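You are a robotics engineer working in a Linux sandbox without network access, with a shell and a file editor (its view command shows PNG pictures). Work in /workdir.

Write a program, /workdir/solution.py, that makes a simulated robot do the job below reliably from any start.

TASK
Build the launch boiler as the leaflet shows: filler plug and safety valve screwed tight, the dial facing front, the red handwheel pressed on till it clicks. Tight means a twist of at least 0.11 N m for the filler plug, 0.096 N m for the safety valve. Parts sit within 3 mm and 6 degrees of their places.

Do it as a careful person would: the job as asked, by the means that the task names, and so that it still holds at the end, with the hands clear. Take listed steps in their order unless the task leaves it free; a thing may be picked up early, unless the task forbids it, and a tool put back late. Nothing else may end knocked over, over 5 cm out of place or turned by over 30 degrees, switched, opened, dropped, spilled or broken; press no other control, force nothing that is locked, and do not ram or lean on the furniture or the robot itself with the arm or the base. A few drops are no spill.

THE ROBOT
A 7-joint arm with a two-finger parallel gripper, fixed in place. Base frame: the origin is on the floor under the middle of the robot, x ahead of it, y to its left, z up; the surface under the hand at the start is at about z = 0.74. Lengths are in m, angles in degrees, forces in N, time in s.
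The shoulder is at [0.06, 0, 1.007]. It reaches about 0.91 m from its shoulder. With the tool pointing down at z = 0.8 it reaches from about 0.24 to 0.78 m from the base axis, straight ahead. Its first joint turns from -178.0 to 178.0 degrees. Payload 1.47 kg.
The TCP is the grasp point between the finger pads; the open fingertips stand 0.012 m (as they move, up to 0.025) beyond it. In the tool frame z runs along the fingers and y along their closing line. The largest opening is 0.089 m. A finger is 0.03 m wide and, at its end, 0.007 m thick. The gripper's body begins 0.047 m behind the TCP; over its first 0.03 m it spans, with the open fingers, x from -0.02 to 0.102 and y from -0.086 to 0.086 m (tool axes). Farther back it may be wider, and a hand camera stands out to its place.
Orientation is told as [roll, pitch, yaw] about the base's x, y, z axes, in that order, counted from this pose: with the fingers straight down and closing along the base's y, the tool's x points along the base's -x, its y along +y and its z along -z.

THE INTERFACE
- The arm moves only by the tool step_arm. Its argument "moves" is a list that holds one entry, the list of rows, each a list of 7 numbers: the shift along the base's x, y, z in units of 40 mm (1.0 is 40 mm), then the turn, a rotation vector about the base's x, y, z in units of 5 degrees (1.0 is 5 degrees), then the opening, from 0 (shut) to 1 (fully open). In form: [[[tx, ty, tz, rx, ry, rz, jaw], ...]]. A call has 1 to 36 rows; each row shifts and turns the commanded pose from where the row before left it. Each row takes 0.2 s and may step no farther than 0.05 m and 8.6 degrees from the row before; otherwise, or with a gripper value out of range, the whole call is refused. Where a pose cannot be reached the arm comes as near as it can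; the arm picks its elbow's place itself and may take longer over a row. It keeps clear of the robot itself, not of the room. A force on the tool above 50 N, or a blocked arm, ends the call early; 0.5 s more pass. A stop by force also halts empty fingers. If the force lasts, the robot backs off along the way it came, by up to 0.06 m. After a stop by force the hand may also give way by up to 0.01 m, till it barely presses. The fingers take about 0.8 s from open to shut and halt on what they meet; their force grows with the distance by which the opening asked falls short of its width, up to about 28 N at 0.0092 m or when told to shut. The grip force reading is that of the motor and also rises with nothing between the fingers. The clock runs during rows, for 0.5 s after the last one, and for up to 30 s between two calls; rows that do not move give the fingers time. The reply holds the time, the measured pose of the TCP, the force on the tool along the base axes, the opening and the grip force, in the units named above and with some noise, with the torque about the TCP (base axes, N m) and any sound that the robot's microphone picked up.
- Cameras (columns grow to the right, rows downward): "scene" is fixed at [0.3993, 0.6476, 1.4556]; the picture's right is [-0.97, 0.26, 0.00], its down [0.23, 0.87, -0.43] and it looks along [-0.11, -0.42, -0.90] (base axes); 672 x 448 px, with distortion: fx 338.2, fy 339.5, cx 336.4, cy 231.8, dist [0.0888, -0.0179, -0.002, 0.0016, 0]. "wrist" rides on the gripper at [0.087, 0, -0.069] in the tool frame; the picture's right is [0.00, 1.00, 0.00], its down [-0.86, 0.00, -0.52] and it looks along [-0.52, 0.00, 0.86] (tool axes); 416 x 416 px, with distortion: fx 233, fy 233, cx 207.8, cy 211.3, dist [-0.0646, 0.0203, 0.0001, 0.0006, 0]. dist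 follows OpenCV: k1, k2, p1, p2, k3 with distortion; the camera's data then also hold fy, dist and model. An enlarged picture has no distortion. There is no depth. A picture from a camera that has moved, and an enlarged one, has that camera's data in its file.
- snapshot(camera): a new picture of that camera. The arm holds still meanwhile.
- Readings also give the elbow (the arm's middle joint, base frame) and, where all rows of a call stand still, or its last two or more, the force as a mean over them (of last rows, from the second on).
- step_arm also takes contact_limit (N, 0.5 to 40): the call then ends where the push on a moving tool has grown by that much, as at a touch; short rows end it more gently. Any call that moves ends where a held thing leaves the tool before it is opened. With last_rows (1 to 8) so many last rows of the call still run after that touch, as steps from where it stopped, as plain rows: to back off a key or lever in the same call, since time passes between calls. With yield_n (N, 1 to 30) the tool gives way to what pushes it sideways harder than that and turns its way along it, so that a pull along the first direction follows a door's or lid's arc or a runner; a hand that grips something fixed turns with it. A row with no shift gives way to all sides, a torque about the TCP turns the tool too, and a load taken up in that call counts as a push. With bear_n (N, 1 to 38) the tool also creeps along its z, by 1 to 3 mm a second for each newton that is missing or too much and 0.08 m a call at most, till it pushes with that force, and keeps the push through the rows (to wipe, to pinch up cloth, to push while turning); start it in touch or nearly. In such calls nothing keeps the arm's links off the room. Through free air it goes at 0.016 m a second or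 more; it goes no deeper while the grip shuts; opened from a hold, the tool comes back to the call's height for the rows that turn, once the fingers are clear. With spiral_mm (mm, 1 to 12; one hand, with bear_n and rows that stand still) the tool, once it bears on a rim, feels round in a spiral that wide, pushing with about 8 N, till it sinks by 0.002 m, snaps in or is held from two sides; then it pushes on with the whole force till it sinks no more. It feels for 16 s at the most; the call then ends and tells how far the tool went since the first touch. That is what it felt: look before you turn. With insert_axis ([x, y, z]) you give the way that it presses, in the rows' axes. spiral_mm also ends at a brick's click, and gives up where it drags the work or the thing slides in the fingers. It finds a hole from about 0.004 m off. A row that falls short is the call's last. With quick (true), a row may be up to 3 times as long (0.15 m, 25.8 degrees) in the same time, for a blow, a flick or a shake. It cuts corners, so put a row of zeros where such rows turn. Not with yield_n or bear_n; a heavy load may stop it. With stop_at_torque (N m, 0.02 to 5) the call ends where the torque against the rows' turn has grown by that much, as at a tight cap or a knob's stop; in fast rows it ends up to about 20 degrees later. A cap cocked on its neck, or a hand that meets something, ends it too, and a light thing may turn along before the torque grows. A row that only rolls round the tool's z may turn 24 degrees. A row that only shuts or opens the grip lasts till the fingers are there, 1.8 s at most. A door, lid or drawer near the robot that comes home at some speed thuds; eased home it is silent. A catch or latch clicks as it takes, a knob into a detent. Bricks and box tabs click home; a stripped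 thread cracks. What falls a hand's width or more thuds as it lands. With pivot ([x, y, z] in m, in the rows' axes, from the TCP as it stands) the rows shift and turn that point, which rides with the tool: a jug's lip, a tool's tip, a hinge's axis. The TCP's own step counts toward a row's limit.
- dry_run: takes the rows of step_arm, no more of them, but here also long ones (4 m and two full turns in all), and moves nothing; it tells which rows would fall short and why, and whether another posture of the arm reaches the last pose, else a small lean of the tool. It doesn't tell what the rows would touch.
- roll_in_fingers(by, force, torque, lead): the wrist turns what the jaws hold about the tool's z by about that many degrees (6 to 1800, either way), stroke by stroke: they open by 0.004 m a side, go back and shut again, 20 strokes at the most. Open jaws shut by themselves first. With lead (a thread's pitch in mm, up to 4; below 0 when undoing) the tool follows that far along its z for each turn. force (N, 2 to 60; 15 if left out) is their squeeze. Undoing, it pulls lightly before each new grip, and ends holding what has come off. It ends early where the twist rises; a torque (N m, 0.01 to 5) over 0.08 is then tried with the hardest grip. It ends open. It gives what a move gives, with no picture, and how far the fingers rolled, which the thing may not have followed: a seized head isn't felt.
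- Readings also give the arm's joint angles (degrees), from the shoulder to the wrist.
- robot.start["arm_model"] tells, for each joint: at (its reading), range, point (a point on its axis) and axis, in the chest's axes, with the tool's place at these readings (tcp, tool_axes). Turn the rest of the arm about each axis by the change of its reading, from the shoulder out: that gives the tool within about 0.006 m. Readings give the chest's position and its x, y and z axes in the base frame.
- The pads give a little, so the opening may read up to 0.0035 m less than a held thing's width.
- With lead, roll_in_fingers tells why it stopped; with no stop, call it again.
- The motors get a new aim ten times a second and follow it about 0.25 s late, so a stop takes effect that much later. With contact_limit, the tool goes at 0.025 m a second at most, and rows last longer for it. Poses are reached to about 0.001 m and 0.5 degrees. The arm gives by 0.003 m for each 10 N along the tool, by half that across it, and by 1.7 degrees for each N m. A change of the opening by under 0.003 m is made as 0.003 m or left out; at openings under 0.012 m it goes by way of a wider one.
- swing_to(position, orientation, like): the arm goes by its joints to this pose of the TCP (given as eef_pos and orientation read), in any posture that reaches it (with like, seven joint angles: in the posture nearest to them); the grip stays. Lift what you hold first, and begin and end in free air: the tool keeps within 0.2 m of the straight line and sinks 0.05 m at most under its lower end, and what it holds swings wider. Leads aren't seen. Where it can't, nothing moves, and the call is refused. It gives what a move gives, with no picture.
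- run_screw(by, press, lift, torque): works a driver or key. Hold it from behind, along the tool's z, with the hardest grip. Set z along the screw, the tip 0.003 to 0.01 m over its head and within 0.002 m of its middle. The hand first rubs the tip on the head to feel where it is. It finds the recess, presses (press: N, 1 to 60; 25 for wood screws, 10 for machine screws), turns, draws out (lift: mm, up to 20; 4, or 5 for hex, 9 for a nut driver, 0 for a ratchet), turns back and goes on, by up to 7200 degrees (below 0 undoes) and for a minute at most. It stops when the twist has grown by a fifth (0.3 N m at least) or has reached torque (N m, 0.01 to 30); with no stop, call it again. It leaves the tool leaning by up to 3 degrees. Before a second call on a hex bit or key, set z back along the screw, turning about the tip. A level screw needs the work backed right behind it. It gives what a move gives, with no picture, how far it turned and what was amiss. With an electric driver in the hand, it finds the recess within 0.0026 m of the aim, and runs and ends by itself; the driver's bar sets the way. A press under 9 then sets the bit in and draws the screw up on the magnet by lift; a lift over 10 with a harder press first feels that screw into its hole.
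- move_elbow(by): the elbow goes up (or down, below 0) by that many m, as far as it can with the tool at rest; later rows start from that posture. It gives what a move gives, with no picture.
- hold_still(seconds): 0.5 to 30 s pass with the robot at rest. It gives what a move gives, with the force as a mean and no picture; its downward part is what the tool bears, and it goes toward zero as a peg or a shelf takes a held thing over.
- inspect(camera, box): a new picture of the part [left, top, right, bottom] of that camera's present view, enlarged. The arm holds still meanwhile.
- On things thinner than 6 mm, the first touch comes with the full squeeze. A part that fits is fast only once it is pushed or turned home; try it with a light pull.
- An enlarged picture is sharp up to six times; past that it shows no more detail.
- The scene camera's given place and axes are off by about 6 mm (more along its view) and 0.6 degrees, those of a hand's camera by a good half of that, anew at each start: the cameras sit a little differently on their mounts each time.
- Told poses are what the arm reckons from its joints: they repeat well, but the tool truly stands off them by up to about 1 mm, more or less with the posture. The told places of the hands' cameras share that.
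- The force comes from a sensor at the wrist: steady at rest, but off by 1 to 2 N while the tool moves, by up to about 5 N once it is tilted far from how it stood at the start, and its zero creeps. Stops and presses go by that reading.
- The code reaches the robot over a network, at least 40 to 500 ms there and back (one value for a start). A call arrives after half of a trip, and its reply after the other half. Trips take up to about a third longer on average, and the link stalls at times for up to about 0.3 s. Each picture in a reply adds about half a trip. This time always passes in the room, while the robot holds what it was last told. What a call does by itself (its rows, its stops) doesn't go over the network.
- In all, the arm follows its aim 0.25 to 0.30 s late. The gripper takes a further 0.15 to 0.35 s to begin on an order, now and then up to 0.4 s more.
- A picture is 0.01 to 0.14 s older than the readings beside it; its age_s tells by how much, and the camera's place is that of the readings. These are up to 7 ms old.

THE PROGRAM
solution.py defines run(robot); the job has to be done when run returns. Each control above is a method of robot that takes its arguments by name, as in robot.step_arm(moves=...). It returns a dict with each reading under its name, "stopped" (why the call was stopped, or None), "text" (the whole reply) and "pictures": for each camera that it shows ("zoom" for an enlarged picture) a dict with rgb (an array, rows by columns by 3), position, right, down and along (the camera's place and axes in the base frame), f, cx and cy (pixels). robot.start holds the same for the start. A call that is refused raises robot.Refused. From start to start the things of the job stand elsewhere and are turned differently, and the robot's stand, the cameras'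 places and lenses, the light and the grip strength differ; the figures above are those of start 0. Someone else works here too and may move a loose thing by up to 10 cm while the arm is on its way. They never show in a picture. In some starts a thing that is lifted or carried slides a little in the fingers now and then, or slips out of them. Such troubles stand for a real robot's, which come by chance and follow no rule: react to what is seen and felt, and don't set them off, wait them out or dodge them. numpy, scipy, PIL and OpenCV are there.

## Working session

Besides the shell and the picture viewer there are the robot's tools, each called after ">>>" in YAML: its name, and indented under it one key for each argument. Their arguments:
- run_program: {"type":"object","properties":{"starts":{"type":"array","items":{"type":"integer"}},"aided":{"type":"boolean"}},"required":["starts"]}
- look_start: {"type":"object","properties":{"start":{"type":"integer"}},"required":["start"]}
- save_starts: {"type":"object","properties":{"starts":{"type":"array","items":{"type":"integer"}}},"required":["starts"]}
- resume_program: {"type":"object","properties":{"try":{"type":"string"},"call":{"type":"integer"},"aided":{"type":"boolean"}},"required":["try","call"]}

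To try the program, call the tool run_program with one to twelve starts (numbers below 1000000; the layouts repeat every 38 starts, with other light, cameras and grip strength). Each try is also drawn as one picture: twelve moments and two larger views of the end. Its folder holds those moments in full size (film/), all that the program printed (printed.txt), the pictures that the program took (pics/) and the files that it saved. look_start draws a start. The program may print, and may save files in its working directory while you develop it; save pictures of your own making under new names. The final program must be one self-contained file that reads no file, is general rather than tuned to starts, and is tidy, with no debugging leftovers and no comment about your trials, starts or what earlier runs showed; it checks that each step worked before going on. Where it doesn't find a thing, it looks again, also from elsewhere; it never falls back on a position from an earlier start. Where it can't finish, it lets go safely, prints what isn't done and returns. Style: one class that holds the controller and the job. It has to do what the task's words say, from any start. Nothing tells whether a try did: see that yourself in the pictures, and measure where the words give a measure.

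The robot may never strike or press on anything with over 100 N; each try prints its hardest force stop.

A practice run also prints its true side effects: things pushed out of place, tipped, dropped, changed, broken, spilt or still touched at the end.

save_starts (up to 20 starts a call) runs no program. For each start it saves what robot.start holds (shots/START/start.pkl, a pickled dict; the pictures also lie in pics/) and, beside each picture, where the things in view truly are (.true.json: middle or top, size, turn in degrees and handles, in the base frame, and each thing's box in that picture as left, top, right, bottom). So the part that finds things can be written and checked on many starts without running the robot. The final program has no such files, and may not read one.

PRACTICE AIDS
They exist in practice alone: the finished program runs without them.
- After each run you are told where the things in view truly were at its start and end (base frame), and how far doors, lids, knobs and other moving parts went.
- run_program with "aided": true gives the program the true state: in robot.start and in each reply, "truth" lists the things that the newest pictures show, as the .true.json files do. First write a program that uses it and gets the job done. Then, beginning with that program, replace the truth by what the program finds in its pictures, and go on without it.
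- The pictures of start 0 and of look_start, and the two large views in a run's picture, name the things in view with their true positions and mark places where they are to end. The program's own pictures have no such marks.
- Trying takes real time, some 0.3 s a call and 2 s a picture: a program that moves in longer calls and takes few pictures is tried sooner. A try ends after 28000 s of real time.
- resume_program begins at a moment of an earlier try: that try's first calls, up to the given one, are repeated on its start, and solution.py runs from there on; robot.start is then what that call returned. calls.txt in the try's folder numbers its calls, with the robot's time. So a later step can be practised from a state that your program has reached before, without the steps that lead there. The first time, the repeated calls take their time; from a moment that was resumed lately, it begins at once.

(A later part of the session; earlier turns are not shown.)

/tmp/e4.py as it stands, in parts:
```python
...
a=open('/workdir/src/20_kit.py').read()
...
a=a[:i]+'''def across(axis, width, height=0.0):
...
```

>>> run_program:
  starts: [236,239,242,245,248,251,254,257,260,263,266,269]

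```text
start 236: the program ran to its end; ended at 2515 s after 1257 calls; force stops 0; side effects: none; picture: runs/031_start236/film.png
truly, at the start (base frame, m): spirit burner middle [0.092, 0.518, 0.764], turned -66.0 degrees; ceramic wick middle [0.177, 0.456, 0.76], turned 145.0 degrees; black boiler saddle middle [0.324, 0.571, 0.781], turned -45.0 degrees; pierced side shield middle [0.163, 0.53, 0.777], turned -45.0 degrees; ceramic wick middle [0.14, 0.42, 0.76], turned 7.0 degrees; black boiler saddle middle [0.283, 0.612, 0.781], turned -45.0 degrees; pierced side shield middle [0.199, 0.567, 0.777], turned -45.0 degrees; copper boiler barrel middle [0.335, 0.297, 0.793], turned -45.0 degrees; brass steam dome middle [0.568, 0.108, 0.773], turned -73.0 degrees; pressure dial middle [0.603, 0.203, 0.778], turned -45.0 degrees; black funnel middle [0.635, 0.415, 0.753], turned 147.0 degrees; copper funnel top middle [0.474, 0.513, 0.762], turned 52.0 degrees; oil separator middle [0.281, 0.513, 0.783], turned -155.0 degrees; black separator top middle [0.446, 0.176, 0.765], turned -51.0 degrees; copper exhaust bend middle [0.5, 0.104, 0.777], turned -45.0 degrees; filler plug middle [0.561, 0.286, 0.763], turned 177.0 degrees
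truly, at the end (base frame, m): spirit burner middle [0.408, 0.432, 0.776], turned 135.0 degrees; black boiler saddle middle [0.452, 0.388, 0.793], turned 135.0 degrees; pierced side shield middle [0.386, 0.41, 0.789], turned 135.0 degrees; black boiler saddle middle [0.363, 0.475, 0.793], turned -45.0 degrees; pierced side shield middle [0.429, 0.454, 0.789], turned 135.0 degrees; copper boiler barrel middle [0.418, 0.422, 0.835], turned -45.0 degrees; brass steam dome middle [0.441, 0.399, 0.879], turned 76.0 degrees; pressure dial middle [0.349, 0.489, 0.881], turned -45.0 degrees; black funnel middle [0.472, 0.369, 0.898], turned 106.0 degrees; copper funnel top middle [0.472, 0.369, 0.94], turned 160.0 degrees; oil separator middle [0.518, 0.321, 0.795], turned -131.0 degrees; black separator top middle [0.518, 0.322, 0.832], turned 73.0 degrees; copper exhaust bend middle [0.505, 0.336, 0.861], turned -46.0 degrees; filler plug middle [0.378, 0.462, 0.868], turned -117.0 degrees; safety valve middle [0.41, 0.429, 0.874], turned 140.0 degrees; red handwheel middle [0.441, 0.399, 0.896], turned -42.0 degrees
the saddle 1 does not sit in its place
the boiler is built

start 239: the program ran to its end; ended at 3117 s after 1528 calls; force stops 0; side effects: none; picture: runs/031_start239/film.png
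truly, at the start (base frame, m): spirit burner middle [0.056, 0.501, 0.764], turned 12.0 degrees; ceramic wick middle [0.264, 0.49, 0.76], turned 40.0 degrees; black boiler saddle middle [0.324, 0.571, 0.781], turned -45.0 degrees; pierced side shield middle [0.163, 0.53, 0.777], turned -45.0 degrees; ceramic wick middle [0.187, 0.613, 0.76], turned -122.0 degrees; black boiler saddle middle [0.283, 0.612, 0.781], turned -45.0 degrees; pierced side shield middle [0.199, 0.567, 0.777], turned -45.0 degrees; copper boiler barrel middle [0.335, 0.297, 0.793], turned -45.0 degrees; brass steam dome middle [0.742, 0.189, 0.773], turned -100.0 degrees; pressure dial middle [0.603, 0.203, 0.778], turned -45.0 degrees; black funnel middle [0.69, 0.376, 0.753], turned -45.0 degrees; copper funnel top middle [0.591, 0.281, 0.762], turned 112.0 degrees; oil separator middle [0.223, 0.448, 0.783], turned 106.0 degrees; black separator top middle [0.448, 0.146, 0.765], turned -110.0 degrees; copper exhaust bend middle [0.5, 0.104, 0.777], turned -45.0 degrees; filler plug middle [0.559, 0.247, 0.765], turned -45.0 degrees
truly, at the end (base frame, m): spirit burner middle [0.407, 0.431, 0.776], turned -45.0 degrees; black boiler saddle middle [0.451, 0.387, 0.793], turned -45.0 degrees; pierced side shield middle [0.385, 0.409, 0.789], turned 135.0 degrees; black boiler saddle middle [0.363, 0.475, 0.793], turned -45.0 degrees; pierced side shield middle [0.429, 0.453, 0.789], turned -45.0 degrees; copper boiler barrel middle [0.417, 0.42, 0.835], turned -45.0 degrees; brass steam dome middle [0.44, 0.397, 0.879], turned -26.0 degrees; pressure dial middle [0.349, 0.489, 0.881], turned -46.0 degrees; black funnel middle [0.47, 0.367, 0.898], turned -142.0 degrees; copper funnel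 top middle [0.47, 0.367, 0.94], turned 144.0 degrees; oil separator middle [0.517, 0.321, 0.795], turned 15.0 degrees; black separator top middle [0.517, 0.321, 0.832], turned -110.0 degrees; copper exhaust bend middle [0.503, 0.334, 0.861], turned -45.0 degrees; filler plug middle [0.377, 0.46, 0.868], turned 16.0 degrees; safety valve middle [0.41, 0.428, 0.873], turned -161.0 degrees; red handwheel middle [0.44, 0.397, 0.896], turned 27.0 degrees
the separator top slipped out of the fingers
the funnel slipped out of the fingers
the funnel top slipped out of the fingers
the funnel top slipped out of the fingers
the boiler is built

start 242: the program ran to its end; ended at 2568 s after 1840 calls; force stops 0; side effects: lb filler on the floor; picture: runs/031_start242/film.png
truly, at the start (base frame, m): spirit burner middle [0.243, 0.633, 0.764], turned -139.0 degrees; ceramic wick middle [0.255, 0.547, 0.76], turned -35.0 degrees; black boiler saddle middle [0.359, 0.536, 0.781], turned -45.0 degrees; pierced side shield middle [0.198, 0.495, 0.777], turned -45.0 degrees; ceramic wick middle [0.325, 0.403, 0.76], turned 22.0 degrees; black boiler saddle middle [0.318, 0.577, 0.781], turned -45.0 degrees; pierced side shield middle [0.235, 0.532, 0.777], turned -45.0 degrees; copper boiler barrel middle [0.371, 0.261, 0.793], turned -45.0 degrees; brass steam dome middle [0.803, 0.209, 0.761], turned -126.0 degrees; pressure dial middle [0.639, 0.168, 0.778], turned -45.0 degrees; black funnel middle [0.651, 0.325, 0.792], turned -83.0 degrees; copper funnel top middle [0.655, 0.217, 0.762], turned 116.0 degrees; oil separator middle [0.131, 0.631, 0.758], turned 41.0 degrees; black separator top middle [0.462, 0.107, 0.765], turned -30.0 degrees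; copper exhaust bend middle [0.535, 0.069, 0.777], turned -45.0 degrees; filler plug middle [0.595, 0.25, 0.763], turned -3.0 degrees
truly, at the end (base frame, m): black boiler saddle middle [0.487, 0.352, 0.793], turned -45.0 degrees; pierced side shield middle [0.42, 0.374, 0.789], turned -45.0 degrees; black boiler saddle middle [0.399, 0.44, 0.793], turned -45.0 degrees; pierced side shield middle [0.465, 0.418, 0.789], turned 135.0 degrees; copper boiler barrel middle [0.453, 0.386, 0.835], turned -45.0 degrees; brass steam dome middle [0.803, 0.209, 0.761], turned -126.0 degrees; pressure dial middle [0.639, 0.168, 0.778], turned -45.0 degrees; black funnel middle [0.651, 0.325, 0.792], turned -83.0 degrees; copper funnel top middle [0.656, 0.217, 0.762], turned 116.0 degrees; oil separator middle [0.131, 0.631, 0.758], turned 41.0 degrees; black separator top middle [0.462, 0.107, 0.765], turned -30.0 degrees; copper exhaust bend middle [0.535, 0.069, 0.777], turned -45.0 degrees; safety valve middle [0.521, 0.174, 0.76], turned -155.0 degrees; red handwheel middle [0.684, 0.122, 0.757], turned -45.0 degrees; grey boiler bedplate middle [0.472, 0.366, 0.763], turned -45.0 degrees; launch boiler board middle [0.438, 0.332, 0.76], turned -45.0 degrees
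the plug slipped out of the fingers
the plug slipped out of the fingers
the plug was not found
the plug was not found
the plug was not found
the plug was not found
the plug was not found
the plug was not found
the plug could not be put in its place
not done: plug, valve, dome, dial, wheel, separator, separator top, bend, funnel, funnel top

start 245: the program ran to its end; ended at 2367 s after 1267 calls; force stops 0; side effects: none; picture: runs/031_start245/film.png
truly, at the start (base frame, m): spirit burner middle [0.158, 0.541, 0.755], turned -137.0 degrees; ceramic wick middle [0.27, 0.269, 0.748], turned 135.0 degrees; black boiler saddle middle [0.395, 0.501, 0.781], turned -45.0 degrees; pierced side shield middle [0.233, 0.46, 0.777], turned -45.0 degrees; ceramic wick middle [0.106, 0.447, 0.76], turned 139.0 degrees; black boiler saddle middle [0.354, 0.542, 0.781], turned -45.0 degrees; pierced side shield middle [0.27, 0.496, 0.777], turned -45.0 degrees; copper boiler barrel middle [0.406, 0.226, 0.793], turned -45.0 degrees; brass steam dome middle [0.794, 0.118, 0.773], turned -176.0 degrees; pressure dial middle [0.674, 0.132, 0.778], turned -45.0 degrees; black funnel middle [0.694, 0.274, 0.792], turned -49.0 degrees; copper funnel top middle [0.594, 0.389, 0.762], turned -149.0 degrees; oil separator middle [0.255, 0.332, 0.783], turned 103.0 degrees; black separator top middle [0.619, 0.088, 0.765], turned -73.0 degrees; copper exhaust bend middle [0.571, 0.033, 0.777], turned -45.0 degrees; filler plug middle [0.663, 0.159, 0.763], turned 60.0 degrees
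truly, at the end (base frame, m): spirit burner middle [0.478, 0.361, 0.776], turned 135.0 degrees; black boiler saddle middle [0.522, 0.317, 0.793], turned -45.0 degrees; pierced side shield middle [0.456, 0.339, 0.789], turned -45.0 degrees; black boiler saddle middle [0.434, 0.405, 0.793], turned -45.0 degrees; pierced side shield middle [0.5, 0.383, 0.789], turned 135.0 degrees; copper boiler barrel middle [0.488, 0.351, 0.835], turned -45.0 degrees; brass steam dome middle [0.511, 0.328, 0.879], turned -37.0 degrees; pressure dial middle [0.42, 0.418, 0.881], turned -45.0 degrees; black funnel middle [0.542, 0.298, 0.898], turned -153.0 degrees; copper funnel top middle [0.542, 0.298, 0.94], turned 60.0 degrees; oil separator middle [0.588, 0.25, 0.795], turned 68.0 degrees; black separator top middle [0.588, 0.251, 0.832], turned -121.0 degrees; copper exhaust bend middle [0.574, 0.265, 0.861], turned 134.0 degrees; filler plug middle [0.448, 0.39, 0.868], turned -93.0 degrees; safety valve middle [0.481, 0.358, 0.873], turned 75.0 degrees; red handwheel middle [0.511, 0.328, 0.896], turned 96.0 degrees
the boiler is built

start 248: the program ran to its end; ended at 2927 s after 1299 calls; force stops 0; side effects: none; picture: runs/031_start248/film.png
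truly, at the start (base frame, m): spirit burner middle [0.103, 0.503, 0.764], turned -123.0 degrees; ceramic wick middle [0.15, 0.389, 0.748], turned -72.0 degrees; black boiler saddle middle [0.359, 0.536, 0.781], turned -45.0 degrees; pierced side shield middle [0.198, 0.495, 0.777], turned -45.0 degrees; ceramic wick middle [0.32, 0.471, 0.76], turned 142.0 degrees; black boiler saddle middle [0.318, 0.577, 0.781], turned -45.0 degrees; pierced side shield middle [0.235, 0.532, 0.777], turned -45.0 degrees; copper boiler barrel middle [0.371, 0.261, 0.793], turned -45.0 degrees; brass steam dome middle [0.855, 0.194, 0.754], turned 130.0 degrees; pressure dial middle [0.629, 0.185, 0.778], turned 51.0 degrees; black funnel middle [0.598, 0.373, 0.792], turned 49.0 degrees; copper funnel top middle [0.666, 0.221, 0.762], turned -53.0 degrees; oil separator middle [0.286, 0.648, 0.783], turned -123.0 degrees; black separator top middle [0.727, 0.279, 0.759], turned 75.0 degrees; copper exhaust bend middle [0.535, 0.069, 0.777], turned -45.0 degrees; filler plug middle [0.594, 0.212, 0.765], turned -45.0 degrees
truly, at the end (base frame, m): spirit burner middle [0.443, 0.396, 0.776], turned 135.0 degrees; black boiler saddle middle [0.487, 0.353, 0.793], turned -45.0 degrees; pierced side shield middle [0.421, 0.374, 0.789], turned -45.0 degrees; black boiler saddle middle [0.399, 0.441, 0.793], turned -45.0 degrees; copper boiler barrel middle [0.454, 0.386, 0.835], turned -45.0 degrees; brass steam dome middle [0.477, 0.364, 0.879], turned 146.0 degrees; pressure dial middle [0.385, 0.454, 0.881], turned -45.0 degrees; black funnel middle [0.507, 0.334, 0.898], turned -111.0 degrees; copper funnel top middle [0.508, 0.334, 0.94], turned 69.0 degrees; oil separator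 middle [0.554, 0.286, 0.795], turned 19.0 degrees; black separator top middle [0.554, 0.286, 0.832], turned 128.0 degrees; copper exhaust bend middle [0.54, 0.3, 0.861], turned 133.0 degrees; filler plug middle [0.413, 0.426, 0.868], turned 155.0 degrees; safety valve middle [0.446, 0.394, 0.873], turned 81.0 degrees; red handwheel middle [0.477, 0.364, 0.896], turned -23.0 degrees; grey boiler bedplate middle [0.473, 0.367, 0.763], turned -45.0 degrees
the shield 1 slipped out of the fingers
the shield 2 slipped out of the fingers
the boiler is built

start 251: the program ran to its end; ended at 2393 s after 1147 calls; force stops 0; side effects: none; picture: runs/031_start251/film.png
truly, at the start (base frame, m): spirit burner middle [0.124, 0.389, 0.764], turned 127.0 degrees; ceramic wick middle [0.153, 0.607, 0.76], turned -15.0 degrees; black boiler saddle middle [0.289, 0.536, 0.781], turned -45.0 degrees; pierced side shield middle [0.127, 0.495, 0.777], turned -45.0 degrees; ceramic wick middle [0.264, 0.651, 0.76], turned -155.0 degrees; black boiler saddle middle [0.247, 0.577, 0.781], turned -45.0 degrees; pierced side shield middle [0.164, 0.532, 0.777], turned -45.0 degrees; copper boiler barrel middle [0.3, 0.261, 0.793], turned -45.0 degrees; brass steam dome middle [0.508, -0.023, 0.773], turned 156.0 degrees; pressure dial middle [0.568, 0.168, 0.778], turned -45.0 degrees; black funnel middle [0.503, 0.409, 0.792], turned -126.0 degrees; copper funnel top middle [0.443, 0.196, 0.762], turned -107.0 degrees; oil separator middle [0.203, 0.627, 0.783], turned -45.0 degrees; black separator top middle [0.607, 0.293, 0.765], turned 125.0 degrees; copper exhaust bend middle [0.465, 0.069, 0.777], turned -45.0 degrees; filler plug middle [0.523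, 0.212, 0.765], turned -45.0 degrees
truly, at the end (base frame, m): spirit burner middle [0.372, 0.396, 0.776], turned -45.0 degrees; ceramic wick middle [0.355, 0.412, 0.79], turned 14.0 degrees; black boiler saddle middle [0.416, 0.352, 0.793], turned -45.0 degrees; pierced side shield middle [0.35, 0.374, 0.789], turned 135.0 degrees; ceramic wick middle [0.389, 0.378, 0.79], turned -155.0 degrees; black boiler saddle middle [0.328, 0.44, 0.793], turned -45.0 degrees; pierced side shield middle [0.394, 0.418, 0.789], turned 135.0 degrees; copper boiler barrel middle [0.383, 0.386, 0.835], turned -45.0 degrees; brass steam dome middle [0.406, 0.363, 0.879], turned -42.0 degrees; pressure dial middle [0.315, 0.453, 0.881], turned -45.0 degrees; black funnel middle [0.436, 0.333, 0.898], turned -166.0 degrees; copper funnel top middle [0.436, 0.332, 0.94], turned 74.0 degrees; oil separator middle [0.483, 0.286, 0.795], turned 171.0 degrees; black separator top middle [0.483, 0.286, 0.832], turned 35.0 degrees; copper exhaust bend middle [0.47, 0.299, 0.861], turned -46.0 degrees; filler plug middle [0.343, 0.425, 0.868], turned 135.0 degrees
the funnel slipped out of the fingers
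the boiler is built

start 254: the program ran to its end; ended at 2340 s after 1174 calls; force stops 0; side effects: none; picture: runs/031_start254/film.png
truly, at the start (base frame, m): spirit burner middle [0.335, 0.696, 0.764], turned 171.0 degrees; ceramic wick middle [0.263, 0.458, 0.76], turned -116.0 degrees; black boiler saddle middle [0.395, 0.571, 0.781], turned -45.0 degrees; pierced side shield middle [0.233, 0.53, 0.777], turned -45.0 degrees; ceramic wick middle [0.239, 0.559, 0.76], turned -47.0 degrees; black boiler saddle middle [0.354, 0.612, 0.781], turned -45.0 degrees; pierced side shield middle [0.27, 0.567, 0.777], turned -45.0 degrees; copper boiler barrel middle [0.406, 0.297, 0.793], turned -45.0 degrees; brass steam dome middle [0.725, 0.024, 0.754], turned 85.0 degrees; pressure dial middle [0.674, 0.203, 0.778], turned -45.0 degrees; black funnel middle [0.656, 0.379, 0.792], turned -6.0 degrees; copper funnel top middle [0.422, 0.18, 0.751], turned 123.0 degrees; oil separator middle [0.343, 0.503, 0.783], turned -32.0 degrees; black separator top middle [0.463, 0.143, 0.759], turned -107.0 degrees; copper exhaust bend middle [0.571, 0.104, 0.777], turned -45.0 degrees; filler plug middle [0.629, 0.247, 0.765], turned -45.0 degrees
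truly, at the end (base frame, m): spirit burner middle [0.478, 0.431, 0.776], turned 135.0 degrees; ceramic wick middle [0.494, 0.414, 0.79], turned -131.0 degrees; black boiler saddle middle [0.522, 0.387, 0.793], turned -45.0 degrees; pierced side shield middle [0.456, 0.41, 0.789], turned -45.0 degrees; black boiler saddle middle [0.434, 0.475, 0.793], turned -45.0 degrees; pierced side shield middle [0.5, 0.453, 0.789], turned 135.0 degrees; copper boiler barrel middle [0.489, 0.421, 0.835], turned -45.0 degrees; brass steam dome middle [0.512, 0.398, 0.879], turned 161.0 degrees; pressure dial middle [0.42, 0.488, 0.881], turned -45.0 degrees; black funnel middle [0.542, 0.367, 0.898], turned 134.0 degrees; copper funnel top middle [0.542, 0.368, 0.94], turned 169.0 degrees; oil separator middle [0.588, 0.321, 0.795], turned -111.0 degrees; black separator top middle [0.588, 0.32, 0.832], turned -172.0 degrees; copper exhaust bend middle [0.575, 0.334, 0.861], turned -46.0 degrees; filler plug middle [0.448, 0.46, 0.868], turned 117.0 degrees; safety valve middle [0.481, 0.428, 0.873], turned -162.0 degrees
the boiler is built

start 257: the program ran to its end; ended at 2597 s after 1276 calls; force stops 0; side effects: none; picture: runs/031_start257/film.png
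truly, at the start (base frame, m): spirit burner middle [0.124, 0.427, 0.764], turned 130.0 degrees; ceramic wick middle [0.185, 0.577, 0.76], turned 145.0 degrees; black boiler saddle middle [0.324, 0.501, 0.781], turned -45.0 degrees; pierced side shield middle [0.163, 0.46, 0.777], turned -45.0 degrees; ceramic wick middle [0.192, 0.33, 0.76], turned 127.0 degrees; black boiler saddle middle [0.283, 0.542, 0.781], turned -45.0 degrees; pierced side shield middle [0.199, 0.496, 0.777], turned -45.0 degrees; copper boiler barrel middle [0.335, 0.226, 0.793], turned -45.0 degrees; brass steam dome middle [0.726, 0.168, 0.773], turned 57.0 degrees; pressure dial middle [0.603, 0.132, 0.778], turned -45.0 degrees; black funnel middle [0.614, 0.281, 0.792], turned 92.0 degrees; copper funnel top middle [0.571, 0.345, 0.762], turned -137.0 degrees; oil separator middle [0.036, 0.543, 0.758], turned 47.0 degrees; black separator top middle [0.553, 0.1, 0.765], turned 61.0 degrees; copper exhaust bend middle [0.5, 0.033, 0.777], turned -45.0 degrees; filler plug middle [0.559, 0.177, 0.765], turned -45.0 degrees
truly, at the end (base frame, m): spirit burner middle [0.408, 0.36, 0.776], turned -45.0 degrees; black boiler saddle middle [0.452, 0.317, 0.793], turned 135.0 degrees; pierced side shield middle [0.386, 0.339, 0.789], turned -45.0 degrees; black boiler saddle middle [0.364, 0.404, 0.793], turned -45.0 degrees; pierced side shield middle [0.429, 0.383, 0.789], turned 135.0 degrees; copper boiler barrel middle [0.419, 0.35, 0.835], turned -45.0 degrees; brass steam dome middle [0.442, 0.327, 0.879], turned -55.0 degrees; pressure dial middle [0.35, 0.418, 0.881], turned -45.0 degrees; black funnel middle [0.473, 0.297, 0.898], turned -53.0 degrees; copper funnel top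 middle [0.473, 0.297, 0.94], turned 167.0 degrees; oil separator middle [0.518, 0.25, 0.795], turned -68.0 degrees; black separator top middle [0.519, 0.25, 0.832], turned 26.0 degrees; copper exhaust bend middle [0.505, 0.265, 0.861], turned -46.0 degrees; filler plug middle [0.378, 0.39, 0.868], turned 15.0 degrees; safety valve middle [0.411, 0.358, 0.873], turned 76.0 degrees; red handwheel middle [0.442, 0.327, 0.896], turned 73.0 degrees
the saddle 1 slipped out of the fingers
the funnel top slipped out of the fingers
the boiler is built

start 260: the program ran to its end; ended at 2155 s after 1125 calls; force stops 0; side effects: none; picture: runs/031_start260/film.png
truly, at the start (base frame, m): spirit burner middle [0.249, 0.725, 0.764], turned -103.0 degrees; ceramic wick middle [0.124, 0.702, 0.746], turned -135.0 degrees; black boiler saddle middle [0.289, 0.607, 0.781], turned -45.0 degrees; pierced side shield middle [0.127, 0.566, 0.777], turned -45.0 degrees; ceramic wick middle [0.202, 0.455, 0.76], turned -86.0 degrees; black boiler saddle middle [0.247, 0.648, 0.781], turned -45.0 degrees; pierced side shield middle [0.164, 0.602, 0.777], turned -45.0 degrees; copper boiler barrel middle [0.3, 0.332, 0.793], turned -45.0 degrees; brass steam dome middle [0.564, 0.134, 0.773], turned 90.0 degrees; pressure dial middle [0.568, 0.238, 0.778], turned -45.0 degrees; black funnel middle [0.443, 0.257, 0.792], turned -124.0 degrees; copper funnel top middle [0.518, 0.216, 0.762], turned -92.0 degrees; oil separator middle [0.192, 0.658, 0.783], turned -164.0 degrees; black separator top middle [0.426, 0.106, 0.759], turned -34.0 degrees; copper exhaust bend middle [0.465, 0.139, 0.777], turned -45.0 degrees; filler plug middle [0.529, 0.32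, 0.763], turned -10.0 degrees
truly, at the end (base frame, m): spirit burner middle [0.372, 0.466, 0.776], turned 135.0 degrees; ceramic wick middle [0.355, 0.483, 0.79], turned 161.0 degrees; black boiler saddle middle [0.416, 0.423, 0.793], turned -45.0 degrees; pierced side shield middle [0.35, 0.445, 0.789], turned -45.0 degrees; ceramic wick middle [0.389, 0.449, 0.79], turned -146.0 degrees; black boiler saddle middle [0.328, 0.51, 0.793], turned 135.0 degrees; pierced side shield middle [0.394, 0.489, 0.789], turned -45.0 degrees; copper boiler barrel middle [0.383, 0.456, 0.835], turned -45.0 degrees; brass steam dome middle [0.406, 0.433, 0.879], turned -102.0 degrees; pressure dial middle [0.315, 0.524, 0.881], turned -45.0 degrees; black funnel middle [0.436, 0.402, 0.898], turned 41.0 degrees; copper funnel top middle [0.436, 0.402, 0.94], turned 59.0 degrees; oil separator middle [0.483, 0.356, 0.795], turned -51.0 degrees; black separator top middle [0.483, 0.356, 0.832], turned 27.0 degrees; copper exhaust bend middle [0.469, 0.37, 0.861], turned -44.0 degrees; filler plug middle [0.343, 0.496, 0.868], turned -159.0 degrees
the boiler is built

start 263: the program ran to its end; ended at 2824 s after 1349 calls; force stops 0; side effects: none; picture: runs/031_start263/film.png
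truly, at the start (base frame, m): spirit burner middle [0.117, 0.445, 0.764], turned -105.0 degrees; ceramic wick middle [0.14, 0.509, 0.746], turned 47.0 degrees; black boiler saddle middle [0.395, 0.501, 0.781], turned -45.0 degrees; pierced side shield middle [0.233, 0.46, 0.777], turned -45.0 degrees; ceramic wick middle [0.383, 0.443, 0.76], turned 166.0 degrees; black boiler saddle middle [0.354, 0.542, 0.781], turned -45.0 degrees; pierced side shield middle [0.27, 0.496, 0.777], turned -45.0 degrees; copper boiler barrel middle [0.406, 0.226, 0.793], turned -45.0 degrees; brass steam dome middle [0.692, 0.008, 0.773], turned -92.0 degrees; pressure dial middle [0.674, 0.132, 0.778], turned -45.0 degrees; black funnel middle [0.762, 0.306, 0.753], turned 132.0 degrees; copper funnel top middle [0.614, 0.087, 0.762], turned 82.0 degrees; oil separator middle [0.411, 0.663, 0.758], turned 133.0 degrees; black separator top middle [0.519, 0.096, 0.765], turned 159.0 degrees; copper exhaust bend middle [0.571, 0.033, 0.777], turned -45.0 degrees; filler plug middle [0.629, 0.177, 0.765], turned -45.0 degrees
truly, at the end (base frame, m): spirit burner middle [0.478, 0.361, 0.776], turned 135.0 degrees; black boiler saddle middle [0.522, 0.317, 0.793], turned -45.0 degrees; pierced side shield middle [0.456, 0.339, 0.789], turned 135.0 degrees; black boiler saddle middle [0.434, 0.405, 0.793], turned -45.0 degrees; pierced side shield middle [0.5, 0.383, 0.789], turned -45.0 degrees; copper boiler barrel middle [0.488, 0.351, 0.835], turned -45.0 degrees; brass steam dome middle [0.511, 0.328, 0.879], turned 145.0 degrees; pressure dial middle [0.421, 0.419, 0.881], turned -44.0 degrees; black funnel middle [0.542, 0.298, 0.898], turned -96.0 degrees; copper funnel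 top middle [0.542, 0.298, 0.94], turned -128.0 degrees; oil separator middle [0.589, 0.251, 0.795], turned -115.0 degrees; black separator top middle [0.589, 0.251, 0.832], turned -131.0 degrees; copper exhaust bend middle [0.574, 0.264, 0.861], turned -44.0 degrees; filler plug middle [0.449, 0.391, 0.868], turned 66.0 degrees; safety valve middle [0.481, 0.358, 0.873], turned 130.0 degrees; red handwheel middle [0.511, 0.328, 0.896], turned -100.0 degrees
the boiler is built

start 266: the program ran to its end; ended at 2975 s after 1546 calls; force stops 0; side effects: none; picture: runs/031_start266/film.png
truly, at the start (base frame, m): spirit burner middle [0.067, 0.491, 0.764], turned 10.0 degrees; ceramic wick middle [-0.01, 0.638, 0.748], turned -92.0 degrees; black boiler saddle middle [0.253, 0.642, 0.781], turned -45.0 degrees; pierced side shield middle [0.092, 0.601, 0.777], turned -45.0 degrees; ceramic wick middle [0.036, 0.62, 0.76], turned -162.0 degrees; black boiler saddle middle [0.212, 0.683, 0.781], turned -45.0 degrees; pierced side shield middle [0.129, 0.638, 0.777], turned -45.0 degrees; copper boiler barrel middle [0.265, 0.367, 0.793], turned -45.0 degrees; brass steam dome middle [0.566, 0.159, 0.773], turned 4.0 degrees; pressure dial middle [0.532, 0.274, 0.778], turned -45.0 degrees; black funnel middle [0.667, 0.398, 0.753], turned 127.0 degrees; copper funnel top middle [0.467, 0.512, 0.762], turned -167.0 degrees; oil separator middle [0.015, 0.739, 0.758], turned 42.0 degrees; black separator top middle [0.467, 0.231, 0.765], turned 128.0 degrees; copper exhaust bend middle [0.429, 0.175, 0.777], turned -45.0 degrees; filler plug middle [0.488, 0.318, 0.765], turned -45.0 degrees
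truly, at the end (base frame, m): spirit burner middle [0.337, 0.503, 0.776], turned -45.0 degrees; ceramic wick middle [0.32, 0.52, 0.79], turned 93.0 degrees; black boiler saddle middle [0.38, 0.459, 0.793], turned -45.0 degrees; pierced side shield middle [0.315, 0.48, 0.789], turned 135.0 degrees; ceramic wick middle [0.353, 0.486, 0.79], turned -79.0 degrees; black boiler saddle middle [0.293, 0.546, 0.793], turned -45.0 degrees; pierced side shield middle [0.358, 0.524, 0.789], turned -45.0 degrees; copper boiler barrel middle [0.346, 0.492, 0.835], turned -45.0 degrees; brass steam dome middle [0.369, 0.469, 0.879], turned 98.0 degrees; pressure dial middle [0.278, 0.56, 0.881], turned -45.0 degrees; black funnel middle [0.4, 0.439, 0.898], turned -44.0 degrees; copper funnel top middle [0.4, 0.44, 0.94], turned -74.0 degrees; oil separator middle [0.447, 0.393, 0.795], turned 67.0 degrees; black separator top middle [0.447, 0.392, 0.832], turned 172.0 degrees; copper exhaust bend middle [0.433, 0.406, 0.861], turned -45.0 degrees; filler plug middle [0.306, 0.532, 0.868], turned 131.0 degrees
the barrel slipped out of the fingers
the wheel slipped out of the fingers
the wheel slipped out of the fingers
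the wheel did not click and is taken to be upside down
the arm did not get there: no clear way
the boiler is built

start 269: the program ran to its end; ended at 2469 s after 1169 calls; force stops 0; side effects: none; picture: runs/031_start269/film.png
truly, at the start (base frame, m): spirit burner middle [0.053, 0.493, 0.764], turned -135.0 degrees; ceramic wick middle [0.051, 0.55, 0.76], turned -178.0 degrees; black boiler saddle middle [0.288, 0.607, 0.781], turned -45.0 degrees; pierced side shield middle [0.127, 0.566, 0.777], turned -45.0 degrees; ceramic wick middle [0.221, 0.681, 0.76], turned -88.0 degrees; black boiler saddle middle [0.247, 0.648, 0.781], turned -45.0 degrees; pierced side shield middle [0.164, 0.602, 0.777], turned -45.0 degrees; copper boiler barrel middle [0.3, 0.332, 0.793], turned -45.0 degrees; brass steam dome middle [0.607, 0.051, 0.755], turned 45.0 degrees; pressure dial middle [0.544, 0.238, 0.778], turned -170.0 degrees; black funnel middle [0.434, 0.264, 0.792], turned -164.0 degrees; copper funnel top middle [0.684, 0.376, 0.75], turned 144.0 degrees; oil separator middle [0.173, 0.724, 0.783], turned -121.0 degrees; black separator top middle [0.403, 0.204, 0.765], turned 135.0 degrees; copper exhaust bend middle [0.465, 0.139, 0.777], turned -45.0 degrees; filler plug middle [0.523, 0.283, 0.765], turned -45.0 degrees
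truly, at the end (base frame, m): spirit burner middle [0.372, 0.467, 0.776], turned 135.0 degrees; ceramic wick middle [0.389, 0.449, 0.79], turned 93.0 degrees; black boiler saddle middle [0.416, 0.423, 0.793], turned -45.0 degrees; pierced side shield middle [0.35, 0.445, 0.789], turned 135.0 degrees; ceramic wick middle [0.356, 0.483, 0.79], turned -7.0 degrees; black boiler saddle middle [0.328, 0.51, 0.793], turned -45.0 degrees; pierced side shield middle [0.394, 0.488, 0.789], turned 135.0 degrees; copper boiler barrel middle [0.383, 0.457, 0.835], turned -44.0 degrees; brass steam dome middle [0.406, 0.434, 0.879], turned -68.0 degrees; pressure dial middle [0.314, 0.524, 0.881], turned -45.0 degrees; black funnel middle [0.437, 0.404, 0.898], turned 16.0 degrees; copper funnel top middle [0.437, 0.404, 0.94], turned 88.0 degrees; oil separator middle [0.483, 0.356, 0.795], turned -93.0 degrees; black separator top middle [0.482, 0.357, 0.832], turned -150.0 degrees; copper exhaust bend middle [0.469, 0.371, 0.861], turned 133.0 degrees; filler plug middle [0.342, 0.496, 0.868], turned 127.0 degrees
the wick 1 is no longer there
the boiler is built
```

```bash
cd /workdir; python3 - <<'EOF'
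from PIL import Image
im=Image.open('runs/031_start266/film.png'); print(im.size)
import glob
print(sorted(glob.glob('runs/031_start266/film/*')), len(glob.glob('runs/031_start266/pics/*')), sorted(glob.glob('runs/031_start266/pics/*'))[-8:])
print(Image.open(sorted(glob.glob('runs/031_start266/film/*'))[-1]).size)
EOF
ls runs/031_start242/pics | wc -l; ls runs/031_start242/film
```

```text
(1280, 1000)
['runs/031_start266/film/00_0s.png', 'runs/031_start266/film/01_58s.png', 'runs/031_start266/film/02_148s.png', 'runs/031_start266/film/03_278s.png', 'runs/031_start266/film/04_439s.png', 'runs/031_start266/film/05_678s.png', 'runs/031_start266/film/06_988s.png', 'runs/031_start266/film/07_1243s.png', 'runs/031_start266/film/08_1584s.png', 'runs/031_start266/film/09_2062s.png', 'runs/031_start266/film/10_2543s.png', 'runs/031_start266/film/11_2975s.png'] 790 ['runs/031_start266/pics/992_zoom.json', 'runs/031_start266/pics/992_zoom.png', 'runs/031_start266/pics/993_zoom.json', 'runs/031_start266/pics/993_zoom.png', 'runs/031_start266/pics/994_zoom.json', 'runs/031_start266/pics/994_zoom.png', 'runs/031_start266/pics/999_zoom.json', 'runs/031_start266/pics/999_zoom.png']
(640, 400)
1948
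00_0s.png
01_60s.png
02_145s.png
03_229s.png
04_379s.png
05_590s.png
06_818s.png
07_1086s.png
08_1352s.png
09_1696s.png
10_2117s.png
11_2568s.png
```

View /workdir/runs/031_start266/film.png

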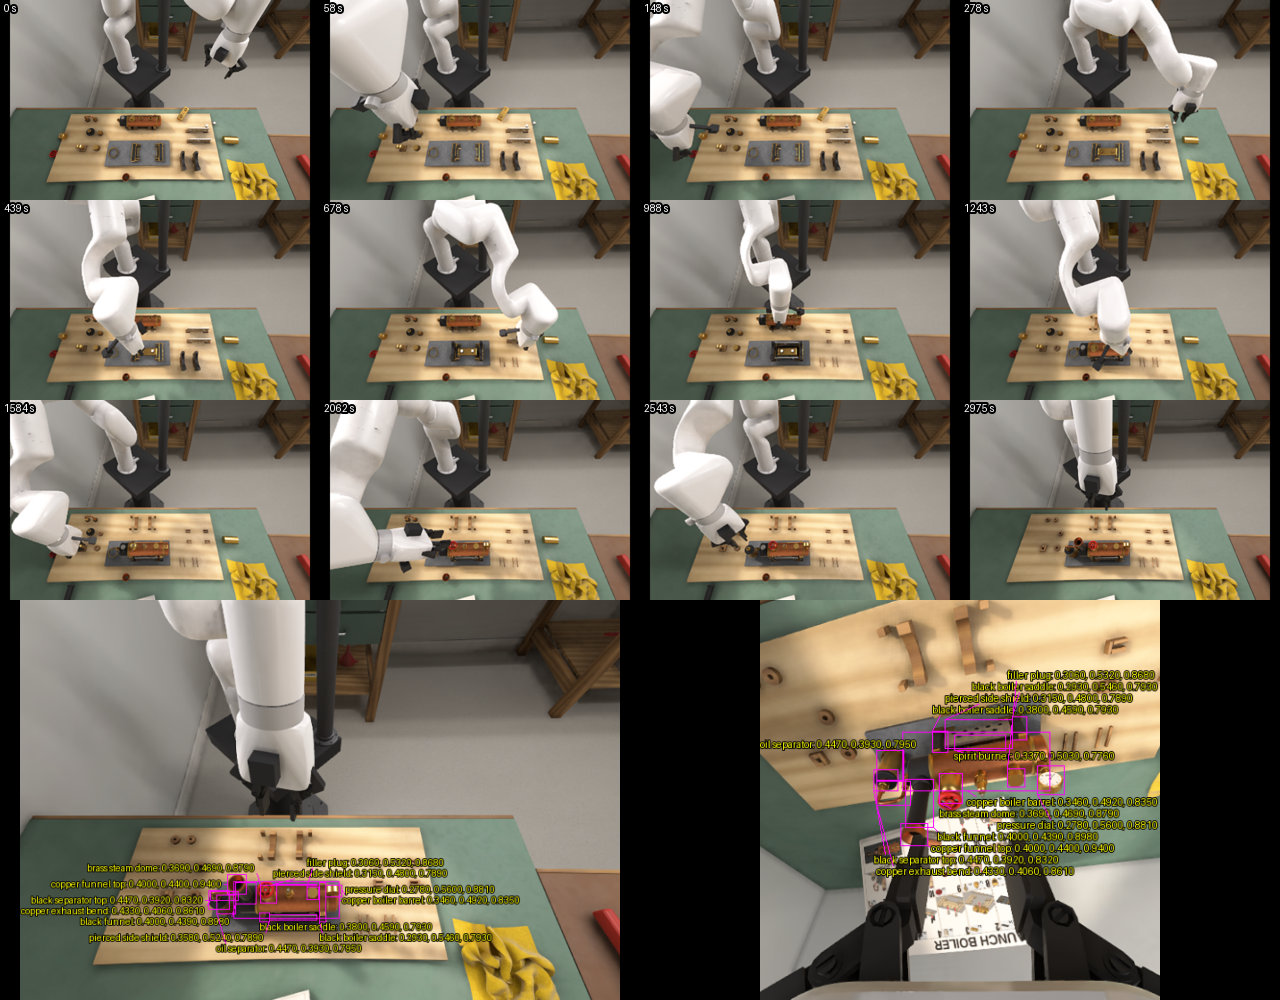

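View /workdir/runs/031_start242/film.png

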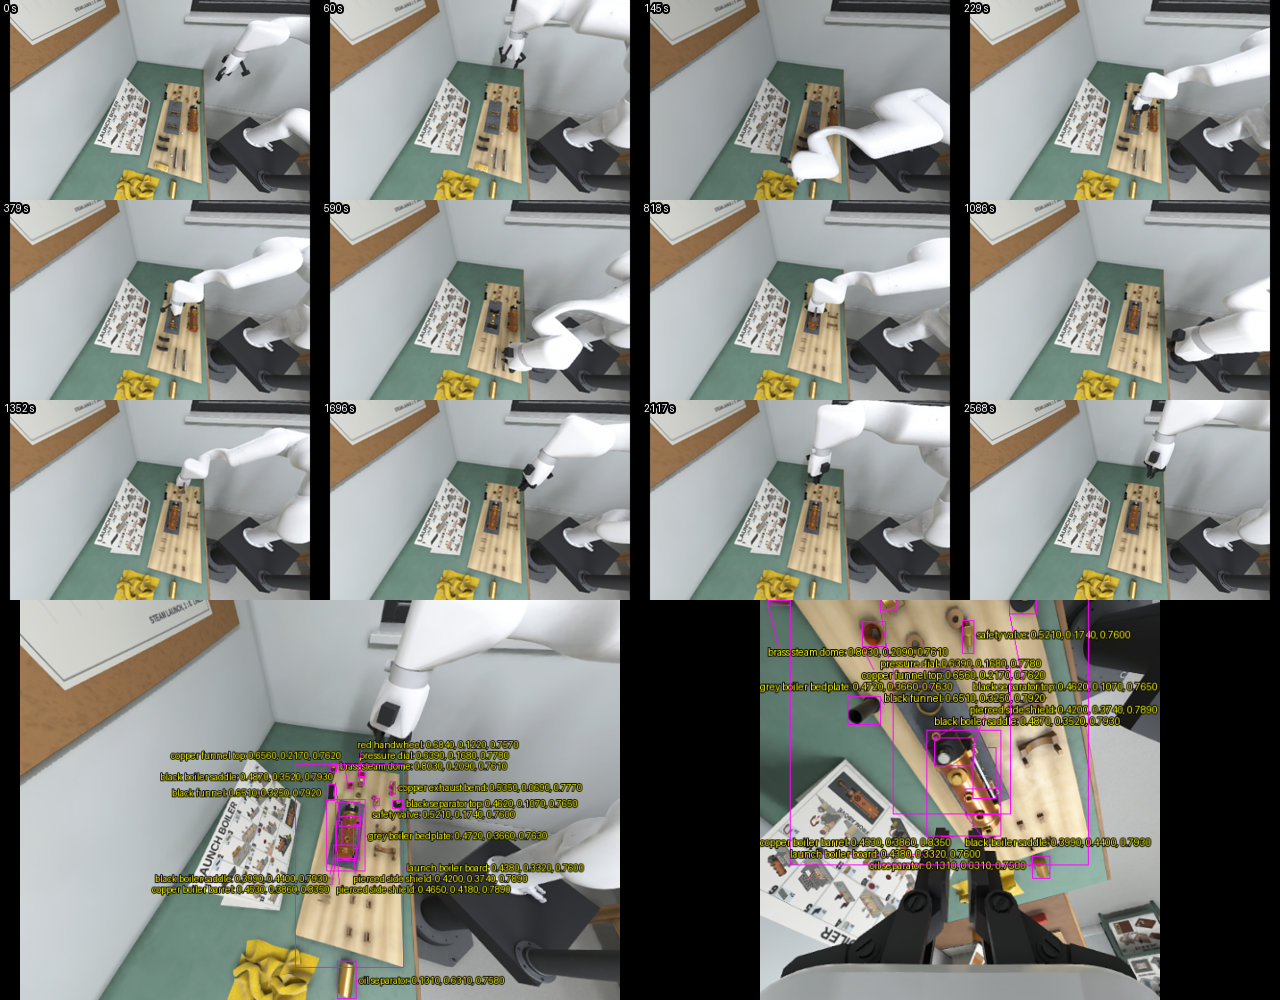

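```bash
cd /workdir && python3 - <<'EOF'
import glob,re,os
calls={int(l.split()[0]):(float(l.split()[1]),l.split()[3]) for l in open('runs/031_start242/calls.txt') if l[0].isdigit()}
pics=sorted(int(os.path.basename(f).split('_')[0]) for f in glob.glob('runs/031_start242/pics/*.png'))
out=[]
for n in pics:
    if 780<calls.get(n,(0,))[0]<1250: out.append('%d:%.0f'%(n,calls[n][0]))
print(' '.join(out))
print(open('runs/031_start242/calls.txt').read()[:200])
EOF
```

```text
478:795 479:797 499:825 500:827 503:831 504:832 508:847 514:852 528:900 529:901 555:944 556:946 560:950 561:958 566:970 571:978 587:1002 611:1056 619:1062 620:1062 621:1062 622:1063 626:1077 627:1077 628:1077 629:1078 632:1078 633:1080 634:1081 635:1082 638:1083 639:1083 645:1086 651:1102 663:1120 664:1120 665:1120 666:1120 667:1122 668:1122 669:1129 670:1136 671:1136 672:1136 676:1139 677:1139 678:1139 679:1147 680:1152 681:1152 686:1166 687:1175 688:1175 689:1183 690:1184 691:1184 695:1190 696:1192 697:1194 698:1195 702:1199 703:1205 704:1205 705:1205 708:1205 709:1206 714:1207 715:1215 716:1221 717:1221 722:1222 723:1223 726:1225 727:1225 728:1226 729:1226 733:1230 734:1230 738:1230 743:1233
1 0.1 s inspect
2 1.5 s dry_run
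3 9.3 s step_arm
4 10.3 s step_arm
5 10.4 s inspect
6 10.8 s inspect
7 10.9 s dry_run
8 13.4 s step_arm
9 13.5 s inspect
10 13.6 s inspect
11 13.7 s dry_run
12 18.3 s s
```

```bash
cd /workdir && cat > sheet.py <<'EOF'
import sys,glob,cv2,numpy as np,os
run=sys.argv[1]; size=int(sys.argv[2]); cols=int(sys.argv[3]); ims=[]
P={int(os.path.basename(f).split('_')[0]):f for f in glob.glob('runs/%s/pics/*.png'%run)}
for n in map(int,sys.argv[4:]):
    im=cv2.resize(cv2.imread(P[n]),(size,size),interpolation=cv2.INTER_AREA); cv2.putText(im,str(n),(5,20),0,0.6,(0,255,255),2); ims.append(im)
while len(ims)%cols: ims.append(ims[0]*0)
cv2.imwrite('v/a.png',np.vstack([np.hstack(ims[i:i+cols]) for i in range(0,len(ims),cols)]))
EOF
python3 sheet.py 031_start242 300 5 503 504 508 514 528 555 556 560 561 566 571 587 611 619 626 632 639 645 651 663; sed -n 505,665p runs/031_start242/calls.txt | awk '{printf "%s:%s:%s ", $1,$2,substr($4,1,3)}'
```

```text
505:833.9:ste 506:834.1:dry 507:841.9:ste 508:847.1:ste 509:847.2:ins 510:847.4:ins 511:849.2:ste 512:849.3:dry 513:852.3:ste 514:852.4:ins 515:852.6:ins 516:853.0:dry 517:860.8:ste 518:866.5:ste 519:866.5:ins 520:883.0:ste 521:883.2:dry 522:891.0:ste 523:893.2:ste 524:893.3:ins 525:894.9:ste 526:896.7:ste 527:898.7:ste 528:900.1:ste 529:901.3:ste 530:902.5:ste 531:903.7:ste 532:905.5:ste 533:907.1:ste 534:908.4:ste 535:909.0:dry 536:916.8:ste 537:921.4:ste 538:923.2:ste 539:923.3:ins 540:925.7:ste 541:926.9:ste 542:928.3:ste 543:929.7:ste 544:931.1:ste 545:932.3:ste 546:933.5:ste 547:934.7:ste 548:935.9:ste 549:937.1:ste 550:938.3:ste 551:939.5:ste 552:940.8:ste 553:942.0:ste 554:943.2:ste 555:944.4:ste 556:945.6:ste 557:947.4:ste 558:948.6:ste 559:950.0:ste 560:950.1:dry 561:958.0:ste 562:960.6:ste 563:960.6:ins 564:962.0:ste 565:962.1:dry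 566:969.9:ste 567:975.7:ste 568:976.9:ste 569:977.9:ste 570:978.0:ins 571:978.1:ins 572:978.2:ins 573:978.3:ins 574:978.6:dry 575:986.4:ste 576:992.6:ste 577:992.7:ins 578:992.8:ins 579:992.9:ins 580:993.0:ins 581:993.2:dry 582:995.6:ste 583:995.6:ins 584:995.7:ins 585:995.9:ins 586:996.0:ins 587:1001.5:dry 588:1003.9:ste 589:1004.0:ins 590:1004.1:ins 591:1004.4:dry 592:1012.2:ste 593:1017.8:ste 594:1019.1:ste 595:1020.1:ste 596:1020.2:ins 597:1030.2:ste 598:1030.4:dry 599:1038.2:ste 600:1039.6:ste 601:1039.7:ins 602:1041.2:ste 603:1043.0:ste 604:1045.1:ste 605:1046.3:ste 606:1048.3:ste 607:1049.9:ste 608:1051.1:ste 609:1052.1:dry 610:1055.8:ste 611:1055.9:dry 612:1060.8:ste 613:1060.8:ins 614:1060.9:ins 615:1061.2:ins 616:1061.3:ins 617:1061.5:ins 618:1061.6:ins 619:1061.9:ins 620:1062.2:ins 621:1062.3:ins 622:1062.7:ins 623:1063.3:dry 624:1071.1:ste 625:1077.0:ste 626:1077.0:ins 627:1077.1:ins 628:1077.4:ins 629:1077.5:ins 630:1077.6:ins 631:1077.7:ins 632:1077.9:dry 633:1080.1:ste 634:1081.3:ste 635:1082.3:ste 636:1082.3:ins 637:1082.4:ins 638:1082.7:ins 639:1082.8:ins 640:1082.9:ins 641:1083.0:ins 642:1083.2:dry 643:1085.8:ste 644:1085.8:ins 645:1085.9:ins 646:1086.0:ins 647:1086.1:ins 648:1086.3:dry 649:1094.2:ste 650:1102.0:ste 651:1102.0:ins 652:1102.1:ins 653:1102.2:ins 654:1102.3:ins 655:1102.5:dry 656:1104.9:ste 657:1105.0:ins 658:1105.1:ins 659:1106.4:ste 660:1106.5:dry 661:1114.3:ste 662:1119.8:ste 663:1119.8:ins 664:1119.9:ins 665:1120.0:ins 
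```

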